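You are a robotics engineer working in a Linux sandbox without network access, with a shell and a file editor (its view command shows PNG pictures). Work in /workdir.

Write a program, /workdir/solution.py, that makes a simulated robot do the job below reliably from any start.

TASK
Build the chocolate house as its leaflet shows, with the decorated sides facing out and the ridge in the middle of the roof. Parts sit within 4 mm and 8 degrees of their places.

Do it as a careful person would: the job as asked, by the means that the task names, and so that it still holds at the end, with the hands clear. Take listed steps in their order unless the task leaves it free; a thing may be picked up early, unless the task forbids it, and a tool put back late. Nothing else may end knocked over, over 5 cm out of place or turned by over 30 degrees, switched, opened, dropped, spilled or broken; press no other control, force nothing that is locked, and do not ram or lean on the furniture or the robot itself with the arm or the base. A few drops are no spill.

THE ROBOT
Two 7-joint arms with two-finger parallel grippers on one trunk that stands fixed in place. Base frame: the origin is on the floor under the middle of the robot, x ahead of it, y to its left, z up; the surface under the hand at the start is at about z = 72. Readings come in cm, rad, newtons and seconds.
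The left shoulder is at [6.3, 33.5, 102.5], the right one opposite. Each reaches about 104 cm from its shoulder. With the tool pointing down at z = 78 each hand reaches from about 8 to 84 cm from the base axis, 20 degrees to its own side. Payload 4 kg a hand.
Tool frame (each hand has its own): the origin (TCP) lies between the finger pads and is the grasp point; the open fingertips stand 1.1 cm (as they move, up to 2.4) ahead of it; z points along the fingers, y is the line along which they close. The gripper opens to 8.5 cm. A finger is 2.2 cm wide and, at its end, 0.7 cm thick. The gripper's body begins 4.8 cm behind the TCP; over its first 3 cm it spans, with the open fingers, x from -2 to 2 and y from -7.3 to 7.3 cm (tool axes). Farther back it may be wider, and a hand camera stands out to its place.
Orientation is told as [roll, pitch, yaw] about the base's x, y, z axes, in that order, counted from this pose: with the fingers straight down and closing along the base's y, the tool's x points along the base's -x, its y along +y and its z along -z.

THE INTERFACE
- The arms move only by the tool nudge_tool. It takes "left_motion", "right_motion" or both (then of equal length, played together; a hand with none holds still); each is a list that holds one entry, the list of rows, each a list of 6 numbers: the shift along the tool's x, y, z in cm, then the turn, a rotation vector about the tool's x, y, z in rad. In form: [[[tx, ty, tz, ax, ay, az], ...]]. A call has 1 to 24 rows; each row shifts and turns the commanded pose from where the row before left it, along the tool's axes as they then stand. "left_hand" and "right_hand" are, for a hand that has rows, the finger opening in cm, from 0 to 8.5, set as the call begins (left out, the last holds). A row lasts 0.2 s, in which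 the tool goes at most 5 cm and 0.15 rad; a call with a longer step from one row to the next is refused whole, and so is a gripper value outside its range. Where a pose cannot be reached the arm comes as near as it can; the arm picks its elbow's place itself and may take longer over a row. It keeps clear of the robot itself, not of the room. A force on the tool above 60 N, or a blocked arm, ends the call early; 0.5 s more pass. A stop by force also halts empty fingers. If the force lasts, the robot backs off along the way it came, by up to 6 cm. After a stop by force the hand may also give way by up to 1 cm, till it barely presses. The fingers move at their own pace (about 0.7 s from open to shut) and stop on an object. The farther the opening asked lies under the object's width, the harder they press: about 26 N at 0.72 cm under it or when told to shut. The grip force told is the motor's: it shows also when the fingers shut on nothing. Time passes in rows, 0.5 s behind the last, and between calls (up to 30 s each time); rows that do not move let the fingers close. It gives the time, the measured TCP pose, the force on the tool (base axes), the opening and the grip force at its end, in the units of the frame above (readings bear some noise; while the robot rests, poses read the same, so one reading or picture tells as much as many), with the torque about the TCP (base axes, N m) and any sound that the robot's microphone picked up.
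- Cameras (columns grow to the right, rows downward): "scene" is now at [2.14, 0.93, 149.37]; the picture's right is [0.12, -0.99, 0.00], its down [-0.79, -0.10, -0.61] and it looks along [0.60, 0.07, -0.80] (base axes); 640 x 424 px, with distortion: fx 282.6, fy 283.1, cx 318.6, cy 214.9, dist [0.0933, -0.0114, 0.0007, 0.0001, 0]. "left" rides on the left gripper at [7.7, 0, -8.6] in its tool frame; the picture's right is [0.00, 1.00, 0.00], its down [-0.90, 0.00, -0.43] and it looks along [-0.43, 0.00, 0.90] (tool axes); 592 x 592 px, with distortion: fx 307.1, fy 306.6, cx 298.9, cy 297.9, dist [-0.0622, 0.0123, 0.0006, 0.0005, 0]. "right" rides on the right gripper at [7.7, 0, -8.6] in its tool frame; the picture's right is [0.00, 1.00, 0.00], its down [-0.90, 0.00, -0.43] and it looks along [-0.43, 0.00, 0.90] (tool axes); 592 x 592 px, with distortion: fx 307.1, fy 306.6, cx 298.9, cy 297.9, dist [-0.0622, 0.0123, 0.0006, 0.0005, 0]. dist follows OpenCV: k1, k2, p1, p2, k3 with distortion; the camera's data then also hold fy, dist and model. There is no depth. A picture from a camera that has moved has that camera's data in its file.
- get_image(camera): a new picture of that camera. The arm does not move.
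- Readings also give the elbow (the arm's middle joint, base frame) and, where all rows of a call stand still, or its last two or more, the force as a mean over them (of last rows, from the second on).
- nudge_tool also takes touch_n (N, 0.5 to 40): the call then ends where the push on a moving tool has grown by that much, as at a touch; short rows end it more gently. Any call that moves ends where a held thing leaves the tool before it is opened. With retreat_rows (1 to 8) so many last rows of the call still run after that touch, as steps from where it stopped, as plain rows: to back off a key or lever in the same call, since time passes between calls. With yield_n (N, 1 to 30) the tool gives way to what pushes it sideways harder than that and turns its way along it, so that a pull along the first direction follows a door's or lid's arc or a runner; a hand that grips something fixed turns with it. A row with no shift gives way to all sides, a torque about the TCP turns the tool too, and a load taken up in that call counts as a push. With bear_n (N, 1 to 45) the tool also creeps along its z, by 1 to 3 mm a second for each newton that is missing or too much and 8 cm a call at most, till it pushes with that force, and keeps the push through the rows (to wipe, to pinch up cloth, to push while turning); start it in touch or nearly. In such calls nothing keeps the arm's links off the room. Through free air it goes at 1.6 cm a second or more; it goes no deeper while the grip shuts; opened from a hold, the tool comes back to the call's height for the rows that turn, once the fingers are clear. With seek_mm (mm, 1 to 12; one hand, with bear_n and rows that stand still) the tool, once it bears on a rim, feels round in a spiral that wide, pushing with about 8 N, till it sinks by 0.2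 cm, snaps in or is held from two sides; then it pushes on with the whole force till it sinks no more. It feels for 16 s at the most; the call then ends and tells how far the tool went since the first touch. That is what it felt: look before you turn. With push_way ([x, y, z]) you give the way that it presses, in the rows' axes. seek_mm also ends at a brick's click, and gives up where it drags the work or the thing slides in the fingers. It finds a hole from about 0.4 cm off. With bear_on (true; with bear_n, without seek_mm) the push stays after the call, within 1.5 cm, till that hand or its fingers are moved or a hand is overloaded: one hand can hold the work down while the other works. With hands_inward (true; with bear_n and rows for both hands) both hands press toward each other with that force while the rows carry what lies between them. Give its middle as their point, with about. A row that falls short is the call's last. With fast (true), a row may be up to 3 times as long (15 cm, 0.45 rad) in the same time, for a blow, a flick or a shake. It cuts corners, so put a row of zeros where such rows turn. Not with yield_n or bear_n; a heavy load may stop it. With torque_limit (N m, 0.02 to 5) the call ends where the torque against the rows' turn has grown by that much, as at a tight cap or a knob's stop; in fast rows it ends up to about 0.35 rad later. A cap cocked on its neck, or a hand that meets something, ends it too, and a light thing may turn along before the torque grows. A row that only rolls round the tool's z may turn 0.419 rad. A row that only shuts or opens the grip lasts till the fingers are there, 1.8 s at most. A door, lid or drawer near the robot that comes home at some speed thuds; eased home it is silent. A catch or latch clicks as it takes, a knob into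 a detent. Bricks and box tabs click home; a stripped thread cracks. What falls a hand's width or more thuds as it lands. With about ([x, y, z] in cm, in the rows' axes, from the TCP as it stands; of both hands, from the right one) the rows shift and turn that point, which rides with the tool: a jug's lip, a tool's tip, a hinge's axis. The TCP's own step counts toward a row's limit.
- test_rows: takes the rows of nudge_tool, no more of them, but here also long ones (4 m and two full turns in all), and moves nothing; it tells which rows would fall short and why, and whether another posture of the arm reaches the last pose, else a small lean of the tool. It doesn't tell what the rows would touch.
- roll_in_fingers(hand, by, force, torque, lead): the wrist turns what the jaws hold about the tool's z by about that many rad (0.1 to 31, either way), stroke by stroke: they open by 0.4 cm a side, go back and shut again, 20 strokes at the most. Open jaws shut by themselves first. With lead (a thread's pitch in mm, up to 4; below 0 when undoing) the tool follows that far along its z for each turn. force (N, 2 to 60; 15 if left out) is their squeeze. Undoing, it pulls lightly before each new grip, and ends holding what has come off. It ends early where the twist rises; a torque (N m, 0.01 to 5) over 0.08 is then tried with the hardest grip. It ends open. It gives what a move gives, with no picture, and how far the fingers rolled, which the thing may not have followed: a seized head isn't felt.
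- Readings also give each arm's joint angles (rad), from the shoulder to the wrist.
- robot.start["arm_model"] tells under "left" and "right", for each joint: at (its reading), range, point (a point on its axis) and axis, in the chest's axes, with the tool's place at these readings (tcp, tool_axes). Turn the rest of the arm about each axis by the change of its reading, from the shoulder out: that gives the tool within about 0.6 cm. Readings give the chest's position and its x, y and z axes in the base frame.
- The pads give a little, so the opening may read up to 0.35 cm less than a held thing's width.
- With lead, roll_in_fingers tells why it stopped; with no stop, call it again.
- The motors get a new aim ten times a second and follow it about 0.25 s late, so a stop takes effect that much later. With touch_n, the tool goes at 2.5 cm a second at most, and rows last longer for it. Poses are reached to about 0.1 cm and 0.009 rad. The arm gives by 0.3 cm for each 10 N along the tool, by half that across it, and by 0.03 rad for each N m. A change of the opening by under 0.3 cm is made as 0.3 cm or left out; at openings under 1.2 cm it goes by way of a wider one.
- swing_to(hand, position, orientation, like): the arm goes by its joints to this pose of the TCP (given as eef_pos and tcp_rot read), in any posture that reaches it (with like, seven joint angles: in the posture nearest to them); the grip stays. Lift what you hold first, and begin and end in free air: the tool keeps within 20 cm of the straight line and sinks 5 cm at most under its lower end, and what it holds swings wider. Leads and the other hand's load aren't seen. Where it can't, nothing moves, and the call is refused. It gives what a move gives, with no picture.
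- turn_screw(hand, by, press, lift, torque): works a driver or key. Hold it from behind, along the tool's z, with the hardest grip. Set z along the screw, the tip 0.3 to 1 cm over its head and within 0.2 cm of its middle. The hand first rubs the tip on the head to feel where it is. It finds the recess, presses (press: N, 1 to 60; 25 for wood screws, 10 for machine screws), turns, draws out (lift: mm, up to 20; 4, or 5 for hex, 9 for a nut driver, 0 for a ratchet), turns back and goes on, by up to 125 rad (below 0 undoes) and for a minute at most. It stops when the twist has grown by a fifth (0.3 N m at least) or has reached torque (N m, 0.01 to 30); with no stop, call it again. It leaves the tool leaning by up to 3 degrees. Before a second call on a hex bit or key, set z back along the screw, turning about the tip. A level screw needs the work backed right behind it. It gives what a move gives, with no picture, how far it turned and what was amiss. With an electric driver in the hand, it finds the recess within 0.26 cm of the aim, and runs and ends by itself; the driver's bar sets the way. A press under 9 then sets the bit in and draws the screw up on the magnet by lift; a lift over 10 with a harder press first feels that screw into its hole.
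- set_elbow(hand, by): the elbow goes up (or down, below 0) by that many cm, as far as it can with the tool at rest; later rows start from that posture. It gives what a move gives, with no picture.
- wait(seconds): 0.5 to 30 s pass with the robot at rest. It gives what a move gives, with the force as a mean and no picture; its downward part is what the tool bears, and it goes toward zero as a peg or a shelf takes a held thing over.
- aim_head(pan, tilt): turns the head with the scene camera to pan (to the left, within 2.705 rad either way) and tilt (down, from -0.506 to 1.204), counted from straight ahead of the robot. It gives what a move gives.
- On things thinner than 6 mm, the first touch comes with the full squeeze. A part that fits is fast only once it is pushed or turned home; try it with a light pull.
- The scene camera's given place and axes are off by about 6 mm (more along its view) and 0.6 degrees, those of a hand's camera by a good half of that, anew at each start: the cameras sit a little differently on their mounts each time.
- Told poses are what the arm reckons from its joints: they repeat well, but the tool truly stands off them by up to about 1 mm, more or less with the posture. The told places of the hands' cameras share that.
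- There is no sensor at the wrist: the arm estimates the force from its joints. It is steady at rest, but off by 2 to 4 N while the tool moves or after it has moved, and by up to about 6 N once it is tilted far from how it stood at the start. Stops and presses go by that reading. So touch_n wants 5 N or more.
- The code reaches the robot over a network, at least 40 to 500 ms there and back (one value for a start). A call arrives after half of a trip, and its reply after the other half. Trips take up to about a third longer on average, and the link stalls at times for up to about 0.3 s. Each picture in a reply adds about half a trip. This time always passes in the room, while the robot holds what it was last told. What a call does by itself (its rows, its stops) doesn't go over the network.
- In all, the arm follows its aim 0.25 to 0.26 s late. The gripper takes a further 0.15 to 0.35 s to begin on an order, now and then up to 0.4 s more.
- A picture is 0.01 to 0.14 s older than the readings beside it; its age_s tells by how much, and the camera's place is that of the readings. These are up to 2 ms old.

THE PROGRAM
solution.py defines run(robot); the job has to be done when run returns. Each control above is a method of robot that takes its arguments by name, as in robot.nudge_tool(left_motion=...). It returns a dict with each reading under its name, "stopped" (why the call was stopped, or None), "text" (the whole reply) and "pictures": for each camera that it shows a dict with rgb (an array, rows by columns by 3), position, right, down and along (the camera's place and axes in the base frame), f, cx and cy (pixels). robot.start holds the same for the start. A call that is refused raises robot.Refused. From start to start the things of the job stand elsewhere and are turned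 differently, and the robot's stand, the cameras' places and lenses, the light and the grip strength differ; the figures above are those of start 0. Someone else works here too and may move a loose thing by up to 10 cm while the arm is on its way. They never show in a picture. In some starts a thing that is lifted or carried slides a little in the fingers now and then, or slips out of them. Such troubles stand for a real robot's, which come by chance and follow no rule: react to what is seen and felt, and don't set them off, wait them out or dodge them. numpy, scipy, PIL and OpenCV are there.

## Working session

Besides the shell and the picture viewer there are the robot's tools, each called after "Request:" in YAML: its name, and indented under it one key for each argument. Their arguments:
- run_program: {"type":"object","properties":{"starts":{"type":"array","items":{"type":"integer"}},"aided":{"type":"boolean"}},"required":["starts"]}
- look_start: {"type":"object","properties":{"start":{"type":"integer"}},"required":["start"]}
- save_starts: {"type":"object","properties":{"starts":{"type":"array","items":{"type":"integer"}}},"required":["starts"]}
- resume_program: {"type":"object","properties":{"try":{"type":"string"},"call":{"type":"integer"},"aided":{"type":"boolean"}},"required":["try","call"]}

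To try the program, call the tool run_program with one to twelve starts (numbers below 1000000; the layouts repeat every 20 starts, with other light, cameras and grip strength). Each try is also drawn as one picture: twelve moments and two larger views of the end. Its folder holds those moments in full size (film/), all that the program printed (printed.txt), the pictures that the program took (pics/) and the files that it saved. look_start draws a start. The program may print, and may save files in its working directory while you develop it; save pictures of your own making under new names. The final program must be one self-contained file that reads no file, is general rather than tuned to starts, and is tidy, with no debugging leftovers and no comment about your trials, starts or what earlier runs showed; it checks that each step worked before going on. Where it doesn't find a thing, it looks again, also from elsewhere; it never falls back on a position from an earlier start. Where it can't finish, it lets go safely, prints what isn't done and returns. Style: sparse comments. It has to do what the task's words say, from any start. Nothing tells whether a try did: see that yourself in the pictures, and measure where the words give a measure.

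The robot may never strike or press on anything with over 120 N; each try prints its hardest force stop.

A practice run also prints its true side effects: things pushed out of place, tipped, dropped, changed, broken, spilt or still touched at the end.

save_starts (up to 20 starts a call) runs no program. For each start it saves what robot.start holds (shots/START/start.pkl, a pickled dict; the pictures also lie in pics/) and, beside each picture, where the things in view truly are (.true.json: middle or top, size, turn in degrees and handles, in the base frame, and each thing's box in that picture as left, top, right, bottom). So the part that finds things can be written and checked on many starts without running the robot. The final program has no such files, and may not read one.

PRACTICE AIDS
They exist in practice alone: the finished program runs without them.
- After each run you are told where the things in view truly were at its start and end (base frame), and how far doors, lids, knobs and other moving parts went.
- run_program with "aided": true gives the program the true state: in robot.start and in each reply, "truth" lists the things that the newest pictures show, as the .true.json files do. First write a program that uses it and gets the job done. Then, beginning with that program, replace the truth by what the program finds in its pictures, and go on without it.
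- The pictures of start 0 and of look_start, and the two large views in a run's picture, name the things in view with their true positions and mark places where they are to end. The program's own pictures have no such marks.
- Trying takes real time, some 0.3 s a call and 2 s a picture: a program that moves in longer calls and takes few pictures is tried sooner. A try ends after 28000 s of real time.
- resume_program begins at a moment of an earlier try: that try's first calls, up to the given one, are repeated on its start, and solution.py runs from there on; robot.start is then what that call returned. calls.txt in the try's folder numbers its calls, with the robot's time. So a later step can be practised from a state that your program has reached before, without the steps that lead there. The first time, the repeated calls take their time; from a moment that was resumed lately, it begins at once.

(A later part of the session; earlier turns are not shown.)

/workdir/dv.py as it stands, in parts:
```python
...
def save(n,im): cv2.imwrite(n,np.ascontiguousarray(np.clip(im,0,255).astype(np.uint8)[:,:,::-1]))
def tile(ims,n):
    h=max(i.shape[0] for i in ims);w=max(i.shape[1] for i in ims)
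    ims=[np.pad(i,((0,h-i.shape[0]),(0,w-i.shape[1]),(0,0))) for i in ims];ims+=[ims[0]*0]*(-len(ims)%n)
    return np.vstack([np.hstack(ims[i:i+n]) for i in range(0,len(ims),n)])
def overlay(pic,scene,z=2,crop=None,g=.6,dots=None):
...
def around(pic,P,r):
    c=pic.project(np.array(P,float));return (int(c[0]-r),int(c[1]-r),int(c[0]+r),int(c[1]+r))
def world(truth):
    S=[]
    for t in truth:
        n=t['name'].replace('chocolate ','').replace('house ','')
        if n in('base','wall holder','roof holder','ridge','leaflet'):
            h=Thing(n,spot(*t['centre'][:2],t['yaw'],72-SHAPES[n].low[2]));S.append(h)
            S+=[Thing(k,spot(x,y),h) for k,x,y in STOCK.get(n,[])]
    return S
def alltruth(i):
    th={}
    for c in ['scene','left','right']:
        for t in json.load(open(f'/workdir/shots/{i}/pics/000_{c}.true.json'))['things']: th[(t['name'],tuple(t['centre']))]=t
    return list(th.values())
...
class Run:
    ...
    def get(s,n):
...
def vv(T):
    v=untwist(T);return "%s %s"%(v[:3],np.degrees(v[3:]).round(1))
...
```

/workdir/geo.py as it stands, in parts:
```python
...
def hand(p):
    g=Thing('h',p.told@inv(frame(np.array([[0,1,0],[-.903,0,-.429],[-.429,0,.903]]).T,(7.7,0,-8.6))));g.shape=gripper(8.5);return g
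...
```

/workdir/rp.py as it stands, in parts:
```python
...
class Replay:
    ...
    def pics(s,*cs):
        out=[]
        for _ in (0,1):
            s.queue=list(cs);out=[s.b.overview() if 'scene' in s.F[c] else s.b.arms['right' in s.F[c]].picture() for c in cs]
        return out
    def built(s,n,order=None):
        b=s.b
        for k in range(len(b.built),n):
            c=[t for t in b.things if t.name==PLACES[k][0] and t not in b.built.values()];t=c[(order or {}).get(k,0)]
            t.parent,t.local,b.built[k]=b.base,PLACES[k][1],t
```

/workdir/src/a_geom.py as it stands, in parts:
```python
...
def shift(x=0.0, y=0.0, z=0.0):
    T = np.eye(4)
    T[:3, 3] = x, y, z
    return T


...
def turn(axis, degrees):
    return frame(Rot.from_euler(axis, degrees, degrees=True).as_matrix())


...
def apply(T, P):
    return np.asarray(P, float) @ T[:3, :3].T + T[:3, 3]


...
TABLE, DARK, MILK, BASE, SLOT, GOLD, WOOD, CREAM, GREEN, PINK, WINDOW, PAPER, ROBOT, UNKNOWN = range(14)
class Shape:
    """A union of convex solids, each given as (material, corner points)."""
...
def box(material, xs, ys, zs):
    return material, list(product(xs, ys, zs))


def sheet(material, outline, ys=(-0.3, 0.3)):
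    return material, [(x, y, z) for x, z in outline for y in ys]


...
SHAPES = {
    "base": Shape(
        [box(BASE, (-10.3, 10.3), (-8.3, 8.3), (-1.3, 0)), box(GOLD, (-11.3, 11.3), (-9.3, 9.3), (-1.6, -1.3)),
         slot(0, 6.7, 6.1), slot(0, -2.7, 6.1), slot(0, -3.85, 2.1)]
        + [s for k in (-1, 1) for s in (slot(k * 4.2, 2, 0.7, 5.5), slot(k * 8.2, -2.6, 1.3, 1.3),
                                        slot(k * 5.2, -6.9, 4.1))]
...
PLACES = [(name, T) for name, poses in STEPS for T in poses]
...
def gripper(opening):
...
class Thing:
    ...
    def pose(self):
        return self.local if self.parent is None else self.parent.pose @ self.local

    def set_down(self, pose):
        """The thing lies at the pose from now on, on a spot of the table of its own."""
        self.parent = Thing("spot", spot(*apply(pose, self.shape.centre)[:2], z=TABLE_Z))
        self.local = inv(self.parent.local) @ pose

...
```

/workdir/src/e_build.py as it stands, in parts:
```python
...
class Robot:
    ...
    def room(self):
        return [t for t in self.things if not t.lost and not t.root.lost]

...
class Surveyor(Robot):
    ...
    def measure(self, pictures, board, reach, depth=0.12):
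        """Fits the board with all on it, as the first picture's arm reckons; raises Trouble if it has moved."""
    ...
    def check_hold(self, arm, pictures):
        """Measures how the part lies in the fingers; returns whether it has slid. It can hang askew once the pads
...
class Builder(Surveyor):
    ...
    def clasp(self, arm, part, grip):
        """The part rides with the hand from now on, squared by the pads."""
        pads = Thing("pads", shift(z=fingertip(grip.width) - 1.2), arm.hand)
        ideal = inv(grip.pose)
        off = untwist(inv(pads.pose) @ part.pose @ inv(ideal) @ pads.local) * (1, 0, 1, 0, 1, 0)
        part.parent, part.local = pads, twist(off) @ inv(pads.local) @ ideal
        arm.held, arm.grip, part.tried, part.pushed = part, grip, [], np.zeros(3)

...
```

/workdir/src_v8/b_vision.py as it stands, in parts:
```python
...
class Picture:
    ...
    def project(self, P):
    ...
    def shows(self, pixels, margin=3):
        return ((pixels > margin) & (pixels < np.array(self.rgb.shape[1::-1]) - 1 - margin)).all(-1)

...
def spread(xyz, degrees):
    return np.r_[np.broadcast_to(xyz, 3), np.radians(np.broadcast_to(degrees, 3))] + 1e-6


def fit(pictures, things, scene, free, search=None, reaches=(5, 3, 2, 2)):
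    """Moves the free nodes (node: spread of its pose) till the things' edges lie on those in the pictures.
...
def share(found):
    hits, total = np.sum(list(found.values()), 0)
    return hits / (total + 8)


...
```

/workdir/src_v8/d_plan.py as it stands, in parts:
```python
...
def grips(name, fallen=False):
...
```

```bash
cd /workdir; cat > g40.py <<'E'
from rp import *
r=Replay('033_start842');b=r.b;r.built(7);ridge=b.things[-1];arm=b.arms[1]
arm.hand.shape=gripper(2.2);arm.width=2.2
P=r.pics(251,252);ridge.lost=True;b.measure(P,b.base,.25);ridge.lost=False
S=[b.base.pose@PLACES[7][1]@turn('z',a) for a in (0,180)]
_,S,grip=min(((abs(inv(s)@arm.pose-g.pose).sum(),s,g) for s in S for g in grips('ridge')),key=first);print(grip.pose,inv(S)@arm.pose)
ridge.set_down(arm.pose@inv(grip.pose));b.clasp(arm,ridge,grip);p0=ridge.parent.local;ims=[]
for cs in ((244,245),(247,248),(251,252)):
    P=r.pics(*cs);b.measure(P,b.base,.25)
    if cs[0]==247: ims+=[overlay(p,b.room(),2.5,around(p,ridge.middle-3*Z,150)) for p in P]
    b.check_hold(arm,P)
    print(cs,'base',b.base.pose[:3,3],np.degrees(b.base.pose[:2,2]),'tool',apply(inv(b.base.pose),arm.pose[:3,3]),vv(inv(p0)@ridge.parent.local),apply(inv(b.base.pose),ridge.middle),vv(P[1].slack.local))
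save('v/a.png',tile(ims,2))
E
OMP_NUM_THREADS=1 python3 g40.py
```

```text
[[-0.97  0.   -0.26  0.31]
 [ 0.    1.    0.    0.  ]
 [ 0.26  0.   -0.97  5.14]
 [ 0.    0.    0.    1.  ]] [[-0.97  0.   -0.25  0.4 ]
 [ 0.    1.   -0.   -0.34]
 [ 0.25 -0.   -0.97  5.27]
 [ 0.    0.    0.    1.  ]]
(244, 245) base [49.    3.61 73.63] [ 0.27 -0.19] tool [-0.34  2.03 17.78] [0.04 0.06 0.  ] [0.  0.9 0. ] [-0.    1.95 14.84] [-0.02 -0.02  0.  ] [-0.1  0.3 -0.9]
(247, 248) base [48.99  3.58 73.62] [ 0.24 -0.16] tool [-0.36  2.32 14.95] [0.05 0.11 0.04] [-0.   0.5  0. ] [-0.02  2.2  11.98] [-0.08 -0.01  0.12] [ 0.1  0.3 -0.6]
(251, 252) base [49.01  3.59 73.63] [ 0.2  -0.15] tool [-0.4   2.34 14.22] [0.05 0.11 0.05] [-0.   0.5  0. ] [-0.05  2.24 11.24] [-0.13 -0.03  0.11] [ 0.   0.4 -0.5]
```

View /workdir/v/a.png

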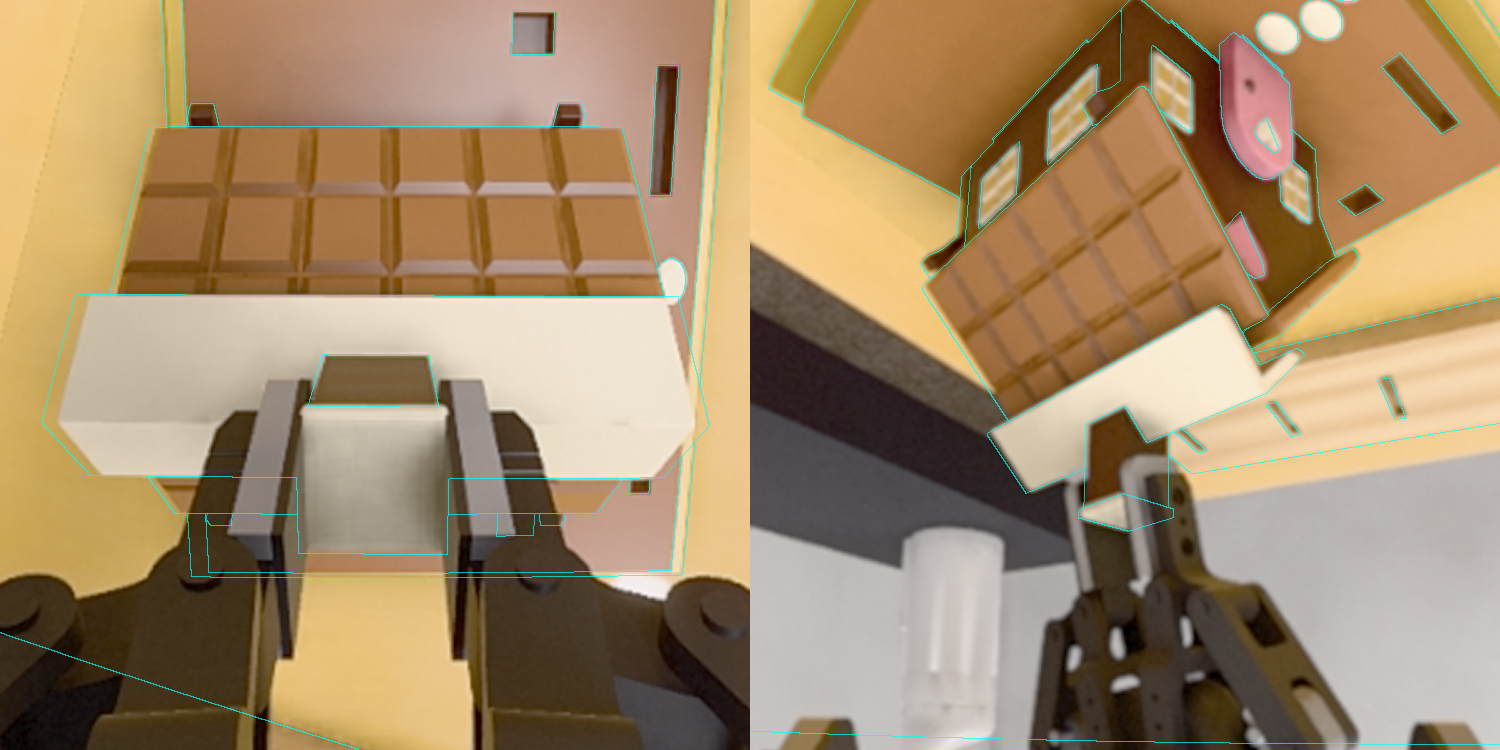

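```bash
cd /workdir; cat > g41.py <<'E'
from dv import *
S={}
for i in range(20):
    for t in alltruth(i):
        n=t['name'].replace('chocolate ','').replace('house ','')
        if n in SHAPES: S.setdefault(n,set()).add(str({k:v for k,v in t.items() if 'size' in k}))
for n in S: print(n,len(S[n]),list(S[n])[:2],SHAPES[n].high-SHAPES[n].low)
E
OMP_NUM_THREADS=1 python3 g41.py
```

```text
base 1 ["{'size': [22.6, 18.6, 1.7]}"] [22.6  18.6   1.66]
gable 1 ["{'size': [11.8, 0.6, 10.4]}"] [11.7   0.63 10.4 ]
wall 1 ["{'size': [8.6, 0.6, 5.7]}"] [8.6  0.63 5.7 ]
door 1 ["{'size': [2.8, 0.6, 5.1]}"] [2.8  0.63 5.05]
tree 1 ["{'size': [3.6, 3.6, 7.3]}"] [3.6 3.6 7.3]
fence 1 ["{'size': [6.2, 0.6, 3.8]}"] [6.2 0.6 3.8]
roof slab 1 ["{'size': [12.0, 1.1, 6.9]}"] [12.   1.1  6.9]
ridge 1 ["{'size': [3.9, 12.0, 4.4]}"] [ 3.88 12.    4.4 ]
roof holder 1 ["{'size': [15.0, 28.0, 1.6]}"] [15.  28.   1.6]
wall holder 1 ["{'size': [13.0, 26.0, 1.6]}"] [13.  26.   1.6]
leaflet 1 ["{'size': [42.0, 19.3, 26.5]}"] [42.  19.3 26.5]
```

```bash
cd /workdir; cat > g40.py <<'E'
from rp import *
r=Replay('033_start842');b=r.b;r.built(7);ridge=b.things[-1];arm=b.arms[1];ims=[]
arm.hand.shape=gripper(3.6)
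P=r.pics(237);b.measure(P,ridge,.6);ims+=[overlay(P[0],[ridge],6,around(P[0],apply(ridge.pose,(0,k*6,1)),42)) for k in (-1,1)]
r.built(8)
for c in (255,256,275,378):
    P=r.pics(c);b.measure(P,b.base,.25);ridge.local=PLACES[7][1]@shift(y=.3)
    E=[apply(ridge.pose,(0,k*6,1)) for k in (-1,1)]
    ims+=[overlay(P[0],b.room(),6,around(P[0],e,42)) for e in E if P[0].shows(P[0].project(e))]
save('v/a.png',tile(ims[:8],4))
E
OMP_NUM_THREADS=1 python3 g40.py
```

```text
Traceback (most recent call last):
  File "/workdir/g40.py", line 4, in <module>
    P=r.pics(237);b.measure(P,ridge,.6);ims+=[overlay(P[0],[ridge],6,around(P[0],apply(ridge.pose,(0,k*6,1)),42)) for k in (-1,1)]
                  ~~~~~~~~~^^^^^^^^^^^^
  File "e_build.py", line 254, in measure
dv.Trouble: the ridge has moved
```

View /workdir/v/a.png

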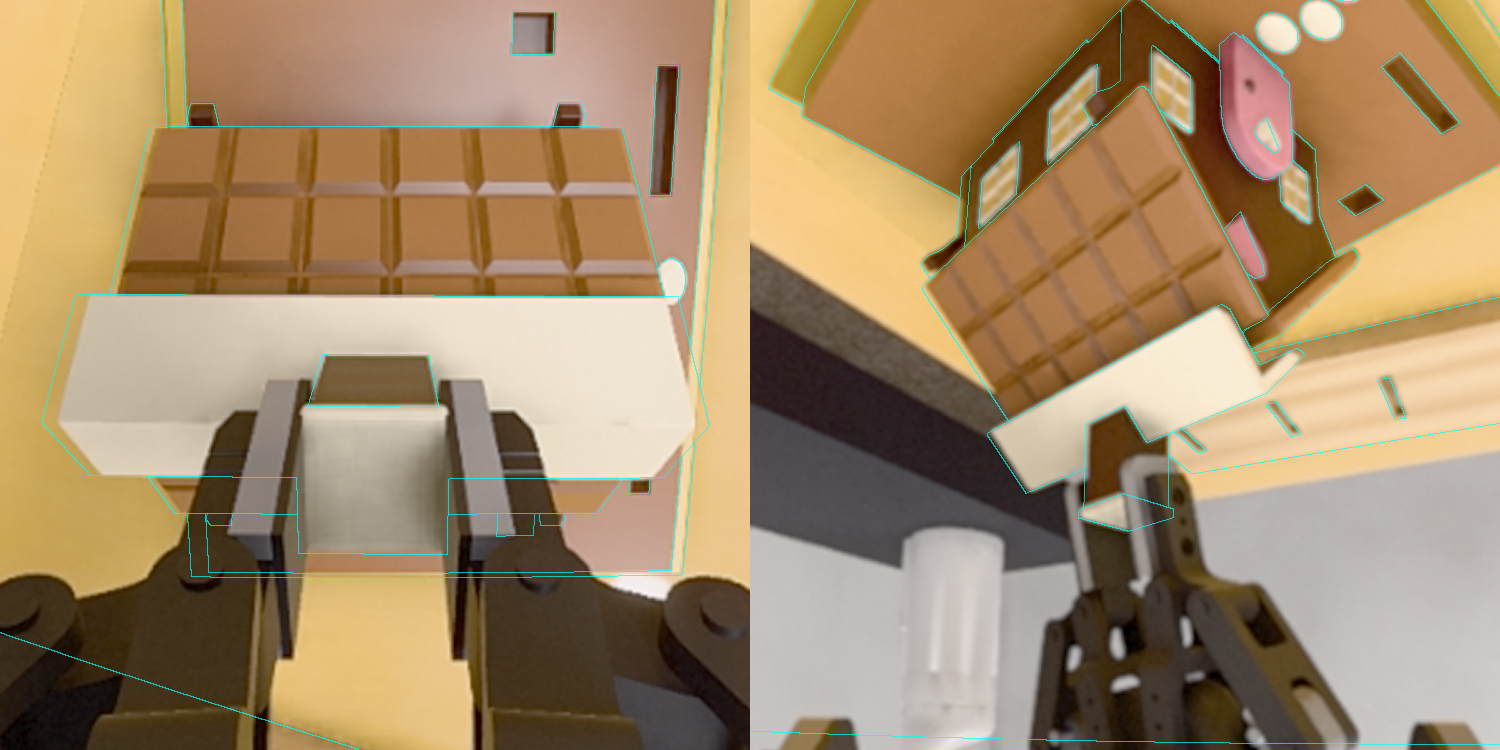

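```bash
cd /workdir; sed -i '/r.pics(237)/d' g40.py; sed -i 's/for c in (255,256,275,378)/for c in (255,256,275,279,378)/; s/,6,around/,5,around/' g40.py; OMP_NUM_THREADS=1 python3 g40.py
```

```text
(no output)
```

View /workdir/v/a.png

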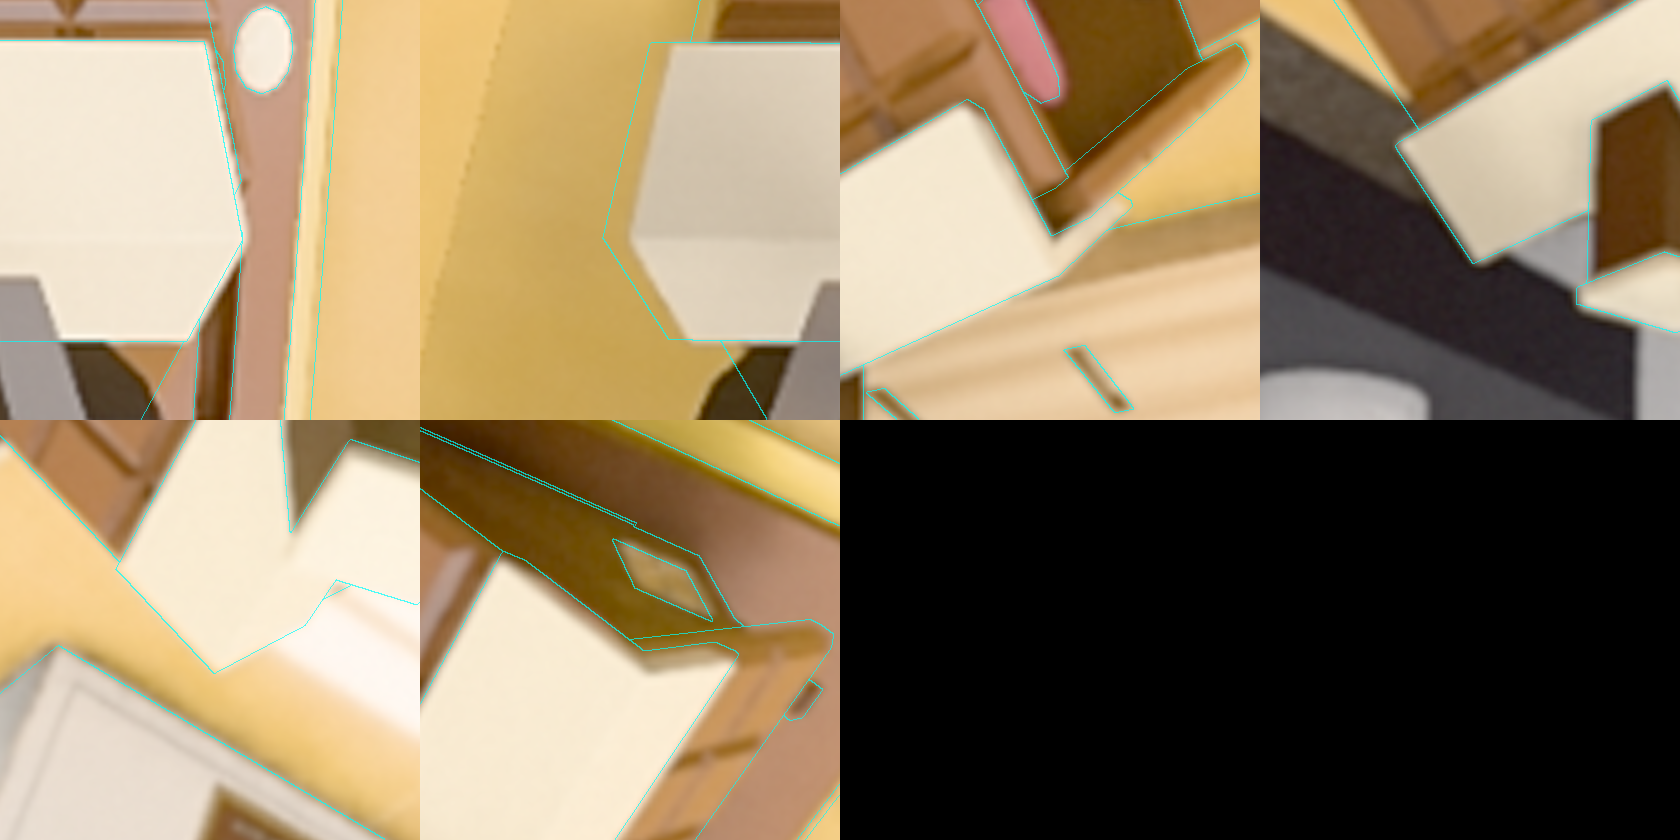

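```bash
cd /workdir; grep -n "^def sheet" -A4 src/a_geom.py; grep -n "^class Shape" -A42 src/a_geom.py; cat > g42.py <<'E'
from dv import *
import sys
def ridge(Lo,Li,Lm=None):
    prof=lambda k:[(0,1.55,Li),(0,2.02,Lo),(k*1.94,.08,Lo),(k*1.9,0,Lo+.05),(k*1.55,0,Li)]+([(0,1.81,Lm),(k*1.81,0,Lm)] if Lm else [])
    return Shape([(CREAM,[(x,s*L,z) for x,z,L in prof(k) for s in(-1,1)]) for k in(-1,1)]
      +[sheet(DARK,[(0,1.9),(k,1.0),(k,4.1),(0,4.1)],(-1,1)) for k in(-1,1)]+[box(CREAM,(-1.12,1.12),(-1.12,1.12),(4.1,4.4))])
V=[(6,6),(5.85,6,6),(5.85,5.85,6),(5.8,6),(5.7,6),(5.8,5.8),(5.7,5.7)]
if __name__=='__main__':
  S=[ridge(*v) for v in V];R=[]
  for d in sorted(glob.glob('runs/01[5-9]*')+glob.glob('runs/030*'))[int(sys.argv[1])::2]:
    if not os.path.exists(d+'/snaps.pkl'):continue
    r=Run(d[5:]);H=[n for n,(tag,x) in r.snaps.items() if tag=='hold' and dict(x['@dict'])['arm']['held']['name']=='ridge']
    if len(H)<2:continue
    row=[]
    for s in S:
        k=r.get(H[1]);b,arm,P=k['b'],k['arm'],k['pictures'];t=arm.held;t.shape=s
        f=fit(P,[t],b.room(),{t.parent:spread((.15,.1,.15),(.05,1,.05)),P[1].slack:spread(.07,0)})
        row.append(share(f))
    R.append(row);print(d[5:],'along' if abs(arm.grip.pose[1,1])>.9 else 'across','%.2f'%arm.mount.local[2,3],np.array(row),flush=True)
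  print(np.mean(R,0).round(3).tolist())
E
export OMP_NUM_THREADS=1; (python3 g42.py 0 > /tmp/a.txt 2>&1 &  python3 g42.py 1 > /tmp/b.txt 2>&1; wait); cat /tmp/a.txt /tmp/b.txt
```

```text
169:def sheet(material, outline, ys=(-0.3, 0.3)):
170-    return material, [(x, y, z) for x, z in outline for y in ys]
171-
172-
173-def mirrored(outline):
111:class Shape:
112-    """A union of convex solids, each given as (material, corner points)."""
113-
114-    def __init__(self, solids, spacing=0.4):
115-        planes, points, tangents = [], [], []
116-        for _, V in solids:
117-            V = np.asarray(V, float)
118-            hull = ConvexHull(V)
119-            faces = hull.equations[np.unique(hull.equations.round(4) + 0.0, axis=0, return_index=True)[1]]
120-            planes.append(faces)
121-            V = V[hull.vertices]
122-            on = abs(V @ faces[:, :3].T + faces[:, 3]) < 1e-4
123-            for i, j in zip(*np.nonzero(np.triu(on.astype(int) @ on.T >= 2, 1))):
124-                length = norm(V[j] - V[i])
125-                if length > 0.25:
126-                    n = max(1, round(length / spacing))
127-                    points.append(V[i] + ((np.arange(n) + 0.5) / n)[:, None] * (V[j] - V[i]))
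128-                    tangents.append(np.tile((V[j] - V[i]) / length, (n, 1)))
129-        self.hulls = [(faces, np.min(V, 0), np.max(V, 0)) for faces, (_, V) in zip(planes, solids)]
130-        self.materials = np.array([m for m, _ in solids])
131-        self.planes = np.vstack(planes)
132-        self.owner = np.repeat(np.arange(len(planes)), [len(p) for p in planes])
133-        self.starts = np.searchsorted(self.owner, np.arange(len(planes)))
134-        self.points, self.tangents = np.vstack(points), np.vstack(tangents)
135-        self.corners = np.vstack([V for _, V in solids])
136-        self.skin = np.vstack([self.corners, self.points[::2]])
137-        self.low, self.high = self.corners.min(0), self.corners.max(0)
138-        self.centre = (self.low + self.high) / 2
139-        self.radius = norm(self.corners - self.centre, axis=1).max()
140-
141-    def cast(self, origin, rays):
142-        """Depth, material and normal where each ray first meets the shape."""
143-        along = rays @ self.planes[:, :3].T
144-        along[along == 0] = 1e-12
145-        t = -(self.planes[:, :3] @ origin + self.planes[:, 3]) / along
146-        entering = np.where(along < 0, t, -np.inf)
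147-        enter = np.maximum.reduceat(entering, self.starts, axis=1)
148-        leave = np.minimum.reduceat(np.where(along > 0, t, np.inf), self.starts, axis=1)
149-        enter[(enter > leave) | (enter < 0.5)] = np.inf
150-        solid = enter.argmin(1)
151-        face = np.where(self.owner == solid[:, None], entering, -np.inf).argmax(1)
152-        return enter.min(1), self.materials[solid], self.planes[face, :3]
153-
015_start46 across -0.47 [0.92 0.91 0.92 0.87 0.87 0.77 0.6 ]
015_start48 along -0.28 [0.84 0.91 0.9  0.93 0.89 0.86 0.8 ]
015_start50 along 0.40 [0.86 0.93 0.94 0.94 0.93 0.9  0.81]
015_start52 along -0.46 [0.82 0.92 0.92 0.94 0.88 0.91 0.79]
015_start54 along 0.48 [0.86 0.96 0.95 0.95 0.9  0.93 0.82]
017_start59 along 0.70 [0.79 0.86 0.86 0.92 0.83 0.91 0.79]
017_start61 along -0.33 [0.74 0.87 0.88 0.9  0.82 0.91 0.78]
018_start65 across -0.23 [0.88 0.85 0.87 0.8  0.82 0.7  0.72]
018_start67 across 0.00 [0.92 0.88 0.94 0.83 0.82 0.66 0.57]
018_start69 along -0.71 [0.88 0.93 0.88 0.93 0.89 0.95 0.87]
018_start71 along 0.15 [0.8  0.89 0.89 0.91 0.88 0.87 0.77]
018_start73 along 0.18 [0.83 0.92 0.93 0.91 0.9  0.89 0.78]
030_start65 across -0.23 [0.86 0.87 0.87 0.8  0.79 0.72 0.71]
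030_start71 along 0.15 [0.82 0.86 0.86 0.93 0.82 0.87 0.73]
030_start73 along 0.19 [0.88 0.89 0.9  0.95 0.92 0.89 0.8 ]
[0.846, 0.897, 0.9, 0.902, 0.863, 0.849, 0.756]
015_start47 across 0.78 [0.93 0.91 0.84 0.86 0.86 0.71 0.64]
015_start51 along -0.27 [0.67 0.82 0.83 0.82 0.87 0.87 0.92]
015_start53 along 0.41 [0.85 0.91 0.91 0.94 0.88 0.83 0.78]
017_start58 along 0.39 [0.87 0.88 0.88 0.96 0.91 0.92 0.76]
017_start60 across -0.34 [0.92 0.87 0.85 0.77 0.8  0.64 0.63]
018_start64 across -0.29 [0.85 0.81 0.81 0.79 0.78 0.72 0.71]
018_start66 along -0.01 [0.81 0.89 0.89 0.89 0.89 0.92 0.77]
018_start68 across -0.35 [0.92 0.91 0.87 0.84 0.81 0.72 0.63]
018_start70 across -0.00 [0.88 0.89 0.87 0.81 0.81 0.74 0.61]
018_start72 along -0.07 [0.88 0.93 0.9  0.93 0.84 0.86 0.71]
030_start55 across -0.17 [0.91 0.89 0.84 0.86 0.88 0.75 0.7 ]
030_start69 along -0.71 [0.91 0.93 0.9  0.93 0.9  0.93 0.84]
030_start72 along -0.07 [0.84 0.91 0.89 0.92 0.84 0.86 0.71]
[0.864, 0.888, 0.869, 0.871, 0.853, 0.805, 0.724]
```

```bash
cd /workdir && ls && cmp solution.py final_v8.py && wc -l solution.py src/* && cat mk.sh && cat fk.sh
```

```text
__pycache__
all.txt
b1.py
b2.py
b3.py
b4.pkl
b4.py
b5.py
b6.py
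b6.txt
b7.py
b8.py
ba0.py
bad.txt
cam.py
cen.pkl
cen.py
cen.txt
cen2.py
cen3.py
cen3.txt
drops.pkl
drops.py
drops2.pkl
drops2.py
dv.py
e1.py
ed.py
ev.py
ex2.py
ex_head.py
fake.py
final_v5.py
final_v6.py
final_v7.py
final_v8.py
fk.sh
g1.py
g10.py
g11.py
g12.py
g13.py
g14.py
g15.py
g16.py
g17.py
g2.py
g20.py
g21.py
g22.py
g23.py
g24.py
g25.py
g26.py
g27.py
g28.py
g29.py
g3.py
g30.py
g31.py
g32.py
g33.py
g34.py
g35.py
g36.py
g37.py
g38.py
g39.py
g4.py
g40.py
g41.py
g42.py
g5.py
g6.py
g7.py
g8.py
g9.py
geo.py
lg.sh
m1.py
m2.py
mk.sh
mountR0.npy
pics
rp.py
runs
s1.py
shots
sl.sh
solution.py
src
src_v1
src_v2
src_v3
src_v4
src_v5
src_v6
src_v7
src_v8
st.py
start0
t1.py
t17.py
t18.py
t19.py
t2.py
t20.py
t3.py
t4.py
t5.py
t6.py
t7.py
v
x_drag.py
x_leaf.py
x_res.py
x_res2.py
x_res3.py
  2005 solution.py
   379 src/a_geom.py
   372 src/b_vision.py
   137 src/c_arm.py
   413 src/d_plan.py
   704 src/e_build.py
   166 src/z_dev.py
  4176 total
#!/bin/bash
cd /workdir
if [ "$1" = final ]; then cat src/[a-g]*.py > solution.py; else cat src/[a-g]*.py src/z_dev.py > solution.py; fi
python3 -m py_compile solution.py && wc -l solution.py
#!/bin/bash
export OMP_NUM_THREADS=1 OPENBLAS_NUM_THREADS=1
cd /workdir
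echo "$@" | tr ' ' '\n' | xargs -P2 -I{} sh -c 'o=$(python3 fake.py {} 2>&1 | grep -v -E "swing|no truth" | tail -3); echo "{} $(grep -o "FACE.*" /tmp/fake/{}/log.txt | cut -c7- | tr "\n" " ") F$(grep -c "watch.*False" /tmp/fake/{}/log.txt) $o"'
```

```bash
cd /workdir && cat src/a_geom.py
```

```text
"""Builds the chocolate house: finds the parts by fitting their models to the camera pictures,
plans a grip and a way for each, and sets it into its place. Lengths are in cm."""
from collections import Counter
from contextlib import suppress
from copy import copy
from functools import lru_cache
from itertools import islice, product

import cv2
import numpy as np
from numpy.linalg import inv, norm
from scipy.linalg import eigh
from scipy.ndimage import gaussian_filter, gaussian_filter1d
from scipy.optimize import least_squares
from scipy.spatial import ConvexHull
from scipy.spatial.transform import Rotation as Rot

TABLE_Z = 72.0
TAB, SHOULDER = 0.8, 0.13
X, Y, Z = np.eye(3)
DOWN = np.diag([-1.0, 1.0, -1.0])


class Trouble(Exception):
    """A step did not work and has to be tried anew."""


class Stuck(Exception):
    """The job cannot be finished."""


# ---------------------------------------------------------------- poses

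def shift(x=0.0, y=0.0, z=0.0):
    T = np.eye(4)
    T[:3, 3] = x, y, z
    return T


def frame(R, p=(0, 0, 0)):
    T = shift(*p)
    T[:3, :3] = R
    return T


def turn(axis, degrees):
    return frame(Rot.from_euler(axis, degrees, degrees=True).as_matrix())


def spot(x, y, yaw=0.0, z=0.0):
    return shift(x, y, z) @ turn("z", yaw)


def twist(v):
    return frame(cv2.Rodrigues(np.array(v[3:], float))[0], v[:3])


def untwist(T):
    return np.r_[T[:3, 3], Rot.from_matrix(T[:3, :3]).as_rotvec()]


def apply(T, P):
    return np.asarray(P, float) @ T[:3, :3].T + T[:3, 3]


def undone(poses):
    U = np.zeros_like(poses) + np.eye(4)
    U[..., :3, :3] = poses[..., :3, :3].swapaxes(-1, -2)
    U[..., :3, 3:] = -U[..., :3, :3] @ poses[..., :3, 3:]
    return U


def spread_over(poses, P):
    """The points as they lie at each of the poses."""
    return (P @ poses[:, :3, :3].transpose(0, 2, 1) + poses[:, None, :3, 3]).reshape(-1, 3)


def apart(A, B):
    """Distance and angle (degrees) between two poses."""
    v = untwist(inv(A) @ B)
    return norm(v[:3]), np.degrees(norm(v[3:]))


def near(A, B, distance, degrees):
    return all(np.less(apart(A, B), (distance, degrees)))


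def first(items):
    return items[0]


def unit(V):
    return V / (norm(V, axis=-1, keepdims=True) + 1e-12)


def raised(T, height):
    return shift(z=height) @ T


def between(A, B, count):
    """So many poses on the straight way from A to B, with B as the last."""
    v = untwist(inv(A) @ B)
    return np.array([A @ twist(v * k / count) for k in range(1, count + 1)])


# ---------------------------------------------------------------- models

TABLE, DARK, MILK, BASE, SLOT, GOLD, WOOD, CREAM, GREEN, PINK, WINDOW, PAPER, ROBOT, UNKNOWN = range(14)


class Shape:
    """A union of convex solids, each given as (material, corner points)."""

    def __init__(self, solids, spacing=0.4):
        planes, points, tangents = [], [], []
        for _, V in solids:
            V = np.asarray(V, float)
            hull = ConvexHull(V)
            faces = hull.equations[np.unique(hull.equations.round(4) + 0.0, axis=0, return_index=True)[1]]
            planes.append(faces)
            V = V[hull.vertices]
            on = abs(V @ faces[:, :3].T + faces[:, 3]) < 1e-4
            for i, j in zip(*np.nonzero(np.triu(on.astype(int) @ on.T >= 2, 1))):
                length = norm(V[j] - V[i])
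                if length > 0.25:
                    n = max(1, round(length / spacing))
                    points.append(V[i] + ((np.arange(n) + 0.5) / n)[:, None] * (V[j] - V[i]))
                    tangents.append(np.tile((V[j] - V[i]) / length, (n, 1)))
        self.hulls = [(faces, np.min(V, 0), np.max(V, 0)) for faces, (_, V) in zip(planes, solids)]
        self.materials = np.array([m for m, _ in solids])
        self.planes = np.vstack(planes)
        self.owner = np.repeat(np.arange(len(planes)), [len(p) for p in planes])
        self.starts = np.searchsorted(self.owner, np.arange(len(planes)))
        self.points, self.tangents = np.vstack(points), np.vstack(tangents)
        self.corners = np.vstack([V for _, V in solids])
        self.skin = np.vstack([self.corners, self.points[::2]])
        self.low, self.high = self.corners.min(0), self.corners.max(0)
        self.centre = (self.low + self.high) / 2
        self.radius = norm(self.corners - self.centre, axis=1).max()

    def cast(self, origin, rays):
        """Depth, material and normal where each ray first meets the shape."""
        along = rays @ self.planes[:, :3].T
        along[along == 0] = 1e-12
        t = -(self.planes[:, :3] @ origin + self.planes[:, 3]) / along
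        entering = np.where(along < 0, t, -np.inf)
        enter = np.maximum.reduceat(entering, self.starts, axis=1)
        leave = np.minimum.reduceat(np.where(along > 0, t, np.inf), self.starts, axis=1)
        enter[(enter > leave) | (enter < 0.5)] = np.inf
        solid = enter.argmin(1)
        face = np.where(self.owner == solid[:, None], entering, -np.inf).argmax(1)
        return enter.min(1), self.materials[solid], self.planes[face, :3]

    def distance(self, P, limit):
        """A lower bound of the least distance of the points from the shape, up to limit."""
        P = P[((P > self.low - limit) & (P < self.high + limit)).all(1)]
        for planes, low, high in self.hulls if len(P) else []:
            boxed = np.maximum(low - P, P - high).max(1)
            near = boxed < limit
            if near.any():
                limit = min(limit, np.maximum(boxed[near], (P[near] @ planes[:, :3].T + planes[:, 3]).max(1)).min())
        return limit


def box(material, xs, ys, zs):
    return material, list(product(xs, ys, zs))


def sheet(material, outline, ys=(-0.3, 0.3)):
    return material, [(x, y, z) for x, z in outline for y in ys]


def mirrored(outline):
    return outline + [(-x, z) for x, z in outline]


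def lathe(material, profile, sides=16, x=0.0, y=0.0, squash=1.0):
    angles = np.arange(sides) * 2 * np.pi / sides
    return material, [(x + r * np.cos(a), y + squash * r * np.sin(a), z) for r, z in profile for a in angles]


def slot(x, y, length, width=0.7):
    return box(SLOT, (x - length / 2, x + length / 2), (y - width / 2, y + width / 2), (-0.01, 0.003))


def tab(material, length):
    return material, [(x * (length / 2 - cut), y * (0.3 - cut), z) for x, y in product((-1, 1), repeat=2)
                      for cut, z in ((0.15, -TAB), (0, -0.66), (0, SHOULDER))]


def heart(material, tip, size):
    return sheet(material, [(x * size, tip + z * size) for x, z in mirrored([(1, 1.35), (1, 1.65), (0.6, 1.95)]) + [(0, 0)]],
                 (-0.33, -0.29))


def windows(x, half, zs):
    return [box(WINDOW, (s * x - half, s * x + half), (-0.33, -0.29), zs) for s in (-1, 1)]


# A board's origin is the middle of its top. A part's origin is the middle of the line on which it
# stands; its decorated side faces -y.
HOUSE_Y, APEX, EAVE = 2.0, 9.6, 4.95
SHAPES = {
    "base": Shape(
        [box(BASE, (-10.3, 10.3), (-8.3, 8.3), (-1.3, 0)), box(GOLD, (-11.3, 11.3), (-9.3, 9.3), (-1.6, -1.3)),
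         slot(0, 6.7, 6.1), slot(0, -2.7, 6.1), slot(0, -3.85, 2.1)]
        + [s for k in (-1, 1) for s in (slot(k * 4.2, 2, 0.7, 5.5), slot(k * 8.2, -2.6, 1.3, 1.3),
                                        slot(k * 5.2, -6.9, 4.1))]
        + [lathe(CREAM, [(0.8, 0), (0.8, 0.06)], 12, x, y, 0.67) for x, y in ((0.3, -5), (-0.3, -6.2), (0.3, -7.4))]),
    "wall holder": Shape([box(WOOD, (-6.5, 6.5), (-13, 13), (-1.6, 0)), slot(0, 10.5, 6.1), slot(0, 3.5, 6.1),
                          slot(0, -3.5, 5.5), slot(0, -10.5, 5.5)]),
    "roof holder": Shape([box(WOOD, (-7.5, 7.5), (-14, 14), (-1.6, 0)), slot(0, 11, 12.1), slot(0, 4.5, 12.1),
                          slot(4.8, -1.4, 2.1), slot(-3.2, -1.4, 4.1), slot(-3.2, -6.6, 4.1),
                          slot(5.2, -8.5, 1.3, 1.3), slot(-2.5, -12.2, 1.3, 1.3)]),
    "wall": Shape([sheet(DARK, mirrored([(4.3, SHOULDER), (4.3, 4.9)])), tab(DARK, 5.4)] + windows(2.1, 1.2, (1.42, 3.56))),
    "gable": Shape(
        [sheet(DARK, mirrored([(4.5, SHOULDER), (4.5, 5.1)]) + [(0, APEX)]), tab(DARK, 6.0), heart(PINK, 5.35, 1.08)]
        + [sheet(DARK, [(k * x, z) for x, z in outline]) for k in (-1, 1) for outline in (
            [(4.5, 3.0), (5.35, 4.25), (4.5, 5.1)], [(5.35, 4.25), (5.85, 4.75), (5.45, 5.15), (EAVE, APEX - EAVE)])]
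        + windows(3.0, 0.8, (1.57, 3.73))),
    "door": Shape([sheet(PINK, mirrored([(1.4, SHOULDER)] + [(1.4 * np.cos(a), 2.87 + 1.4 * np.sin(a))
                                                             for a in np.radians([0, 20, 40, 60, 80])])),
                   tab(PINK, 2.0), heart(CREAM, 2.55, 0.56)], 0.3),
    "roof slab": Shape([(MILK, [(k * x, y, z) for k in (-1, 1) for x, y, z in (
        (5.85, -0.3, -0.63), (5.85, -0.3, 5.95), (6, -0.15, -TAB), (6, -0.15, 6.1),
        (6, 0.15, -TAB), (6, 0.3, -0.65), (6, 0.3, 6.1))])]
                       + [(MILK, [(k * x, y, z) for x, y in ((3.87, 0.3), (4.35, 0.3), (4.0, 0.8), (3.87, 0.8))
                                  for z in (0.9, 4.4)]) for k in (-1, 1)]),
    "ridge": Shape([sheet(CREAM, [(0, 1.55), (0, 2.02), (k * 1.94, 0.08), (k * 1.9, 0), (k * 1.55, 0)], (-6, 6))
                    for k in (-1, 1)]
                   + [sheet(DARK, [(0, 1.9), (k, 1.0), (k, 4.1), (0, 4.1)], (-1, 1)) for k in (-1, 1)]
                   + [box(CREAM, (-1.12, 1.12), (-1.12, 1.12), (4.1, 4.4))]),
    "tree": Shape([(DARK, [(x * r, y * r, z) for x, y in product((-1, 1), repeat=2)
                           for r, z in ((0.45, -TAB), (0.6, -0.6), (0.6, 0.8))]),
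                   lathe(GREEN, [(1.8, 0.7), (1.8, 1.55), (1.25, 2.6)], 20),
                   lathe(GREEN, [(1.45, 2.6), (1.45, 3.4), (0.8, 4.55)]),
                   lathe(GREEN, [(1.05, 4.55), (1.05, 5.12), (0.1, 6.5)])], 0.3),
    "fence": Shape([sheet(CREAM, mirrored([(3.1, SHOULDER), (3.1, 0.84)])), tab(CREAM, 4.0),
                    box(CREAM, (-2.6, 2.6), (-0.2, 0.2), (1.55, 1.9))]
                   + [sheet(CREAM, [(x + u, z) for u, z in mirrored([(0.45, 0.84), (0.45, 2.5)]) + [(0, 3.0)]])
                      for x in (-2.6, -1.3, 0, 1.3, 2.6)]),
    "leaflet": Shape([(PAPER, [(x, y, z) for x in (-21, 21) for y, z in ((-9.65, 0), (5.4, 26.5), (9.65, 0))])], 1.0),
}
STOCK = {
    "wall holder": [("wall", 0, -10.5), ("wall", 0, -3.5), ("gable", 0, 3.5), ("gable", 0, 10.5)],
    "roof holder": [("roof slab", 0, 4.5), ("roof slab", 0, 11), ("door", 4.8, -1.4), ("fence", -3.2, -1.4),
                    ("fence", -3.2, -6.6), ("tree", 5.2, -8.5), ("tree", -2.5, -12.2)],
}
TAB_LENGTH = {"wall": 5.4, "gable": 6.0, "roof slab": 12.0, "door": 2.0, "fence": 4.0}
SYMMETRY = {"tree": (0, 90, 180, 270), "fence": (0, 180), "ridge": (0, 180)}

# The steps of the leaflet, with the places of the parts on the base.
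ON_ROOF = shift(0, -EAVE, APEX - EAVE) @ turn("x", -45) @ shift(0, -0.3, TAB)
STEPS = [
    ("wall", [spot(4.2, HOUSE_Y, 90), spot(-4.2, HOUSE_Y, -90)]),
    ("gable", [spot(0, 6.7, 180), spot(0, -2.7)]),
    ("door", [spot(0, -3.85)]),
    ("roof slab", [spot(0, HOUSE_Y, yaw) @ ON_ROOF for yaw in (90, -90)]),
    ("ridge", [spot(0, HOUSE_Y, 0, APEX + 0.6 * np.sqrt(2) - 1.5)]),
    ("tree", [spot(8.2, -2.6), spot(-8.2, -2.6)]),
    ("fence", [spot(5.2, -6.9), spot(-5.2, -6.9)]),
]
PLACES = [(name, T) for name, poses in STEPS for T in poses]


def flipped(name, axis):
    """A half turn of a part that keeps its middle plane and the middle of its outline."""
    middle = shift(z=SHAPES[name].centre[2])
    return middle @ turn(axis, 180) @ inv(middle)


def propped(degrees):
    """A slab turned up from the roof by so much, with its lower edge still in the gables' hooks."""
    return shift(0, 0.3, 0.6 * np.sin(np.radians(degrees)) - TAB) @ turn("x", degrees) @ shift(0, -0.3, TAB)


def postures(shape, fallen):
    """Ways in which a thing can be on a flat top, with its middle over the origin."""
    ups = [up for up in product((-1, 0, 1), repeat=3) if 0 < np.abs(up).sum() < 3] if fallen else [Z]
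    turns = [frame(Rot.align_vectors(Z, unit(np.array(up)))[0].as_matrix()) for up in ups]
    return [shift(*-apply(T, shape.centre)[:2], -apply(T, shape.corners)[:, 2].min()) @ T for T in turns]


def fingertip(opening):
    """How far the fingertips stand ahead of the TCP."""
    return np.sqrt(5.715 ** 2 - (opening / 2 - 0.49) ** 2) - 3.2


@lru_cache(maxsize=None)
def gripper(opening):
    y, z = opening / 2, fingertip(opening)
    elbow = (6.0 + 0.08 * opening, -5.4 - 0.26 * opening)
    links = [
        (1.1, [(y, z), (y + 0.7, z), (y, z - 3.75), (y + 0.7, z - 3.75)]),
        (0.75, [(y + 0.7, z - 0.6), (y + 1.3, z - 0.7), (y + 0.7, z - 3.9), (y + 1.5, z - 3.9)]),
        (1.6, [(y + 0.1, z - 3.95), (y + 1.9, z - 3.95), (y + 3.2, z - 5.0), (y + 2.6, z - 6.0), (y + 0.1, z - 5.3)]),
        (1.95, [(y + 0.1, z - 5.0), (y + 1.5, z - 5.0), (0.6, -7.7), (2.0, -8.3)]),
        (1.9, [(y + 2.0, z - 5.6), (y + 3.2, z - 5.0), (elbow[0] + 0.6, elbow[1]), (elbow[0], elbow[1] - 1.0),
               (elbow[0] - 0.8, elbow[1])]),
        (0.6, [(3.0, -8.0), (3.0, -9.5), (elbow[0], elbow[1] - 0.8), (elbow[0] - 1.2, elbow[1] + 1.0)])]
    solids = [(ROBOT, [(x, k * v, w) for x in (-half, half) for v, w in outline]) for half, outline in links for k in (-1, 1)]
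    solids += [lathe(ROBOT, [(2.2, -6.4), (3.9, -8.0), (3.9, -14.5)], 10, squash=1.1),
               box(ROBOT, (-2.0, 2.0), (-2.6, 2.6), (-8.0, -5.2)),
               box(ROBOT, (-6.3, -3.0), (-1.6, 1.6), (-11.5, -6.3)),
               sheet(ROBOT, [(6.2, -9.3), (9.2, -7.9), (10.7, -11.0), (7.6, -12.4), (3.7, -12.6)], (-1.6, 1.6)),
               lathe(ROBOT, [(4.6, -14.5), (4.6, -35.0)], 8),
               box(ROBOT, (0, 8.0), (-5.0, 5.0), (-19.0, -14.0))]
    return Shape(solids, 0.6)


class Thing:
    """Something with a pose relative to what carries it. The robot keeps its berth from it, and pushes it
    by no more than its leeway."""

    def __init__(self, name, local, parent=None, shape=None, berth=0.0):
        self.name, self.local, self.parent = name, local, parent
        self.shape = shape or SHAPES.get(name)
        self.berth, self.leeway = berth, 3.5
        self.lost, self.tried, self.pushed = False, [], np.zeros(3)

    @property
    def pose(self):
        return self.local if self.parent is None else self.parent.pose @ self.local

    def set_down(self, pose):
        """The thing lies at the pose from now on, on a spot of the table of its own."""
        self.parent = Thing("spot", spot(*apply(pose, self.shape.centre)[:2], z=TABLE_Z))
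        self.local = inv(self.parent.local) @ pose

    @property
    def loose(self):
        return self.root.name == "spot"

    @property
    def root(self):
        return self if self.parent is None else self.parent.root

    @property
    def middle(self):
        return apply(self.pose, self.shape.centre)

    def rides_on(self, other):
        return self is other or (self.parent is not None and self.parent.rides_on(other))


def trace(bodies, origin, rays):
    """What each ray meets among the (shape, pose) bodies: index, depth, material and normal."""
    depth = np.where(rays[:, 2] < -0.02, (TABLE_Z - origin[2]) / np.minimum(rays[:, 2], -0.02), 1e4)
    material = np.where(depth < 1e4, TABLE, UNKNOWN)
    index, normal = np.full(len(rays), -1), np.tile(Z, (len(rays), 1))
    for k, (shape, T) in enumerate(bodies):
        to = apply(T, shape.centre) - origin
        near = np.nonzero(to @ to - np.maximum(rays @ to, 0) ** 2 < shape.radius ** 2)[0]
        for i in np.array_split(near, len(near) // 4000 + 1) if len(near) else []:
            t, m, n = shape.cast(apply(inv(T), origin), rays[i] @ T[:3, :3])
            hit = t < depth[i]
            i = i[hit]
            depth[i], material[i], index[i], normal[i] = t[hit], m[hit], k, n[hit] @ T[:3, :3].T
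    return index, depth, material, normal


def gap(a, poses, b, B, limit):
    """The least clearance, up to limit, between shape a at any of the poses and shape b at pose B."""
    T = inv(B) @ np.reshape(poses, (-1, 4, 4))
    centres = spread_over(T, a.centre[None])
    T = T[norm(centres - centres.clip(b.low, b.high), axis=1) < a.radius + limit]
    if not len(T):
        return limit
    return min(b.distance(spread_over(T, a.skin), limit), a.distance(spread_over(undone(T), b.skin), limit))


def clearance(bodies, obstacles, limit):
    """The least clearance, up to limit, of the (shape, poses) bodies from the table and the obstacles."""
    for shape, poses in bodies:
        limit = min(limit, spread_over(np.reshape(poses, (-1, 4, 4)), shape.corners)[:, 2].min() - TABLE_Z)
        for thing in obstacles:
            if limit > 0:
                limit = gap(shape, poses, thing.shape, thing.pose, limit + thing.berth) - thing.berth
    return limit
```

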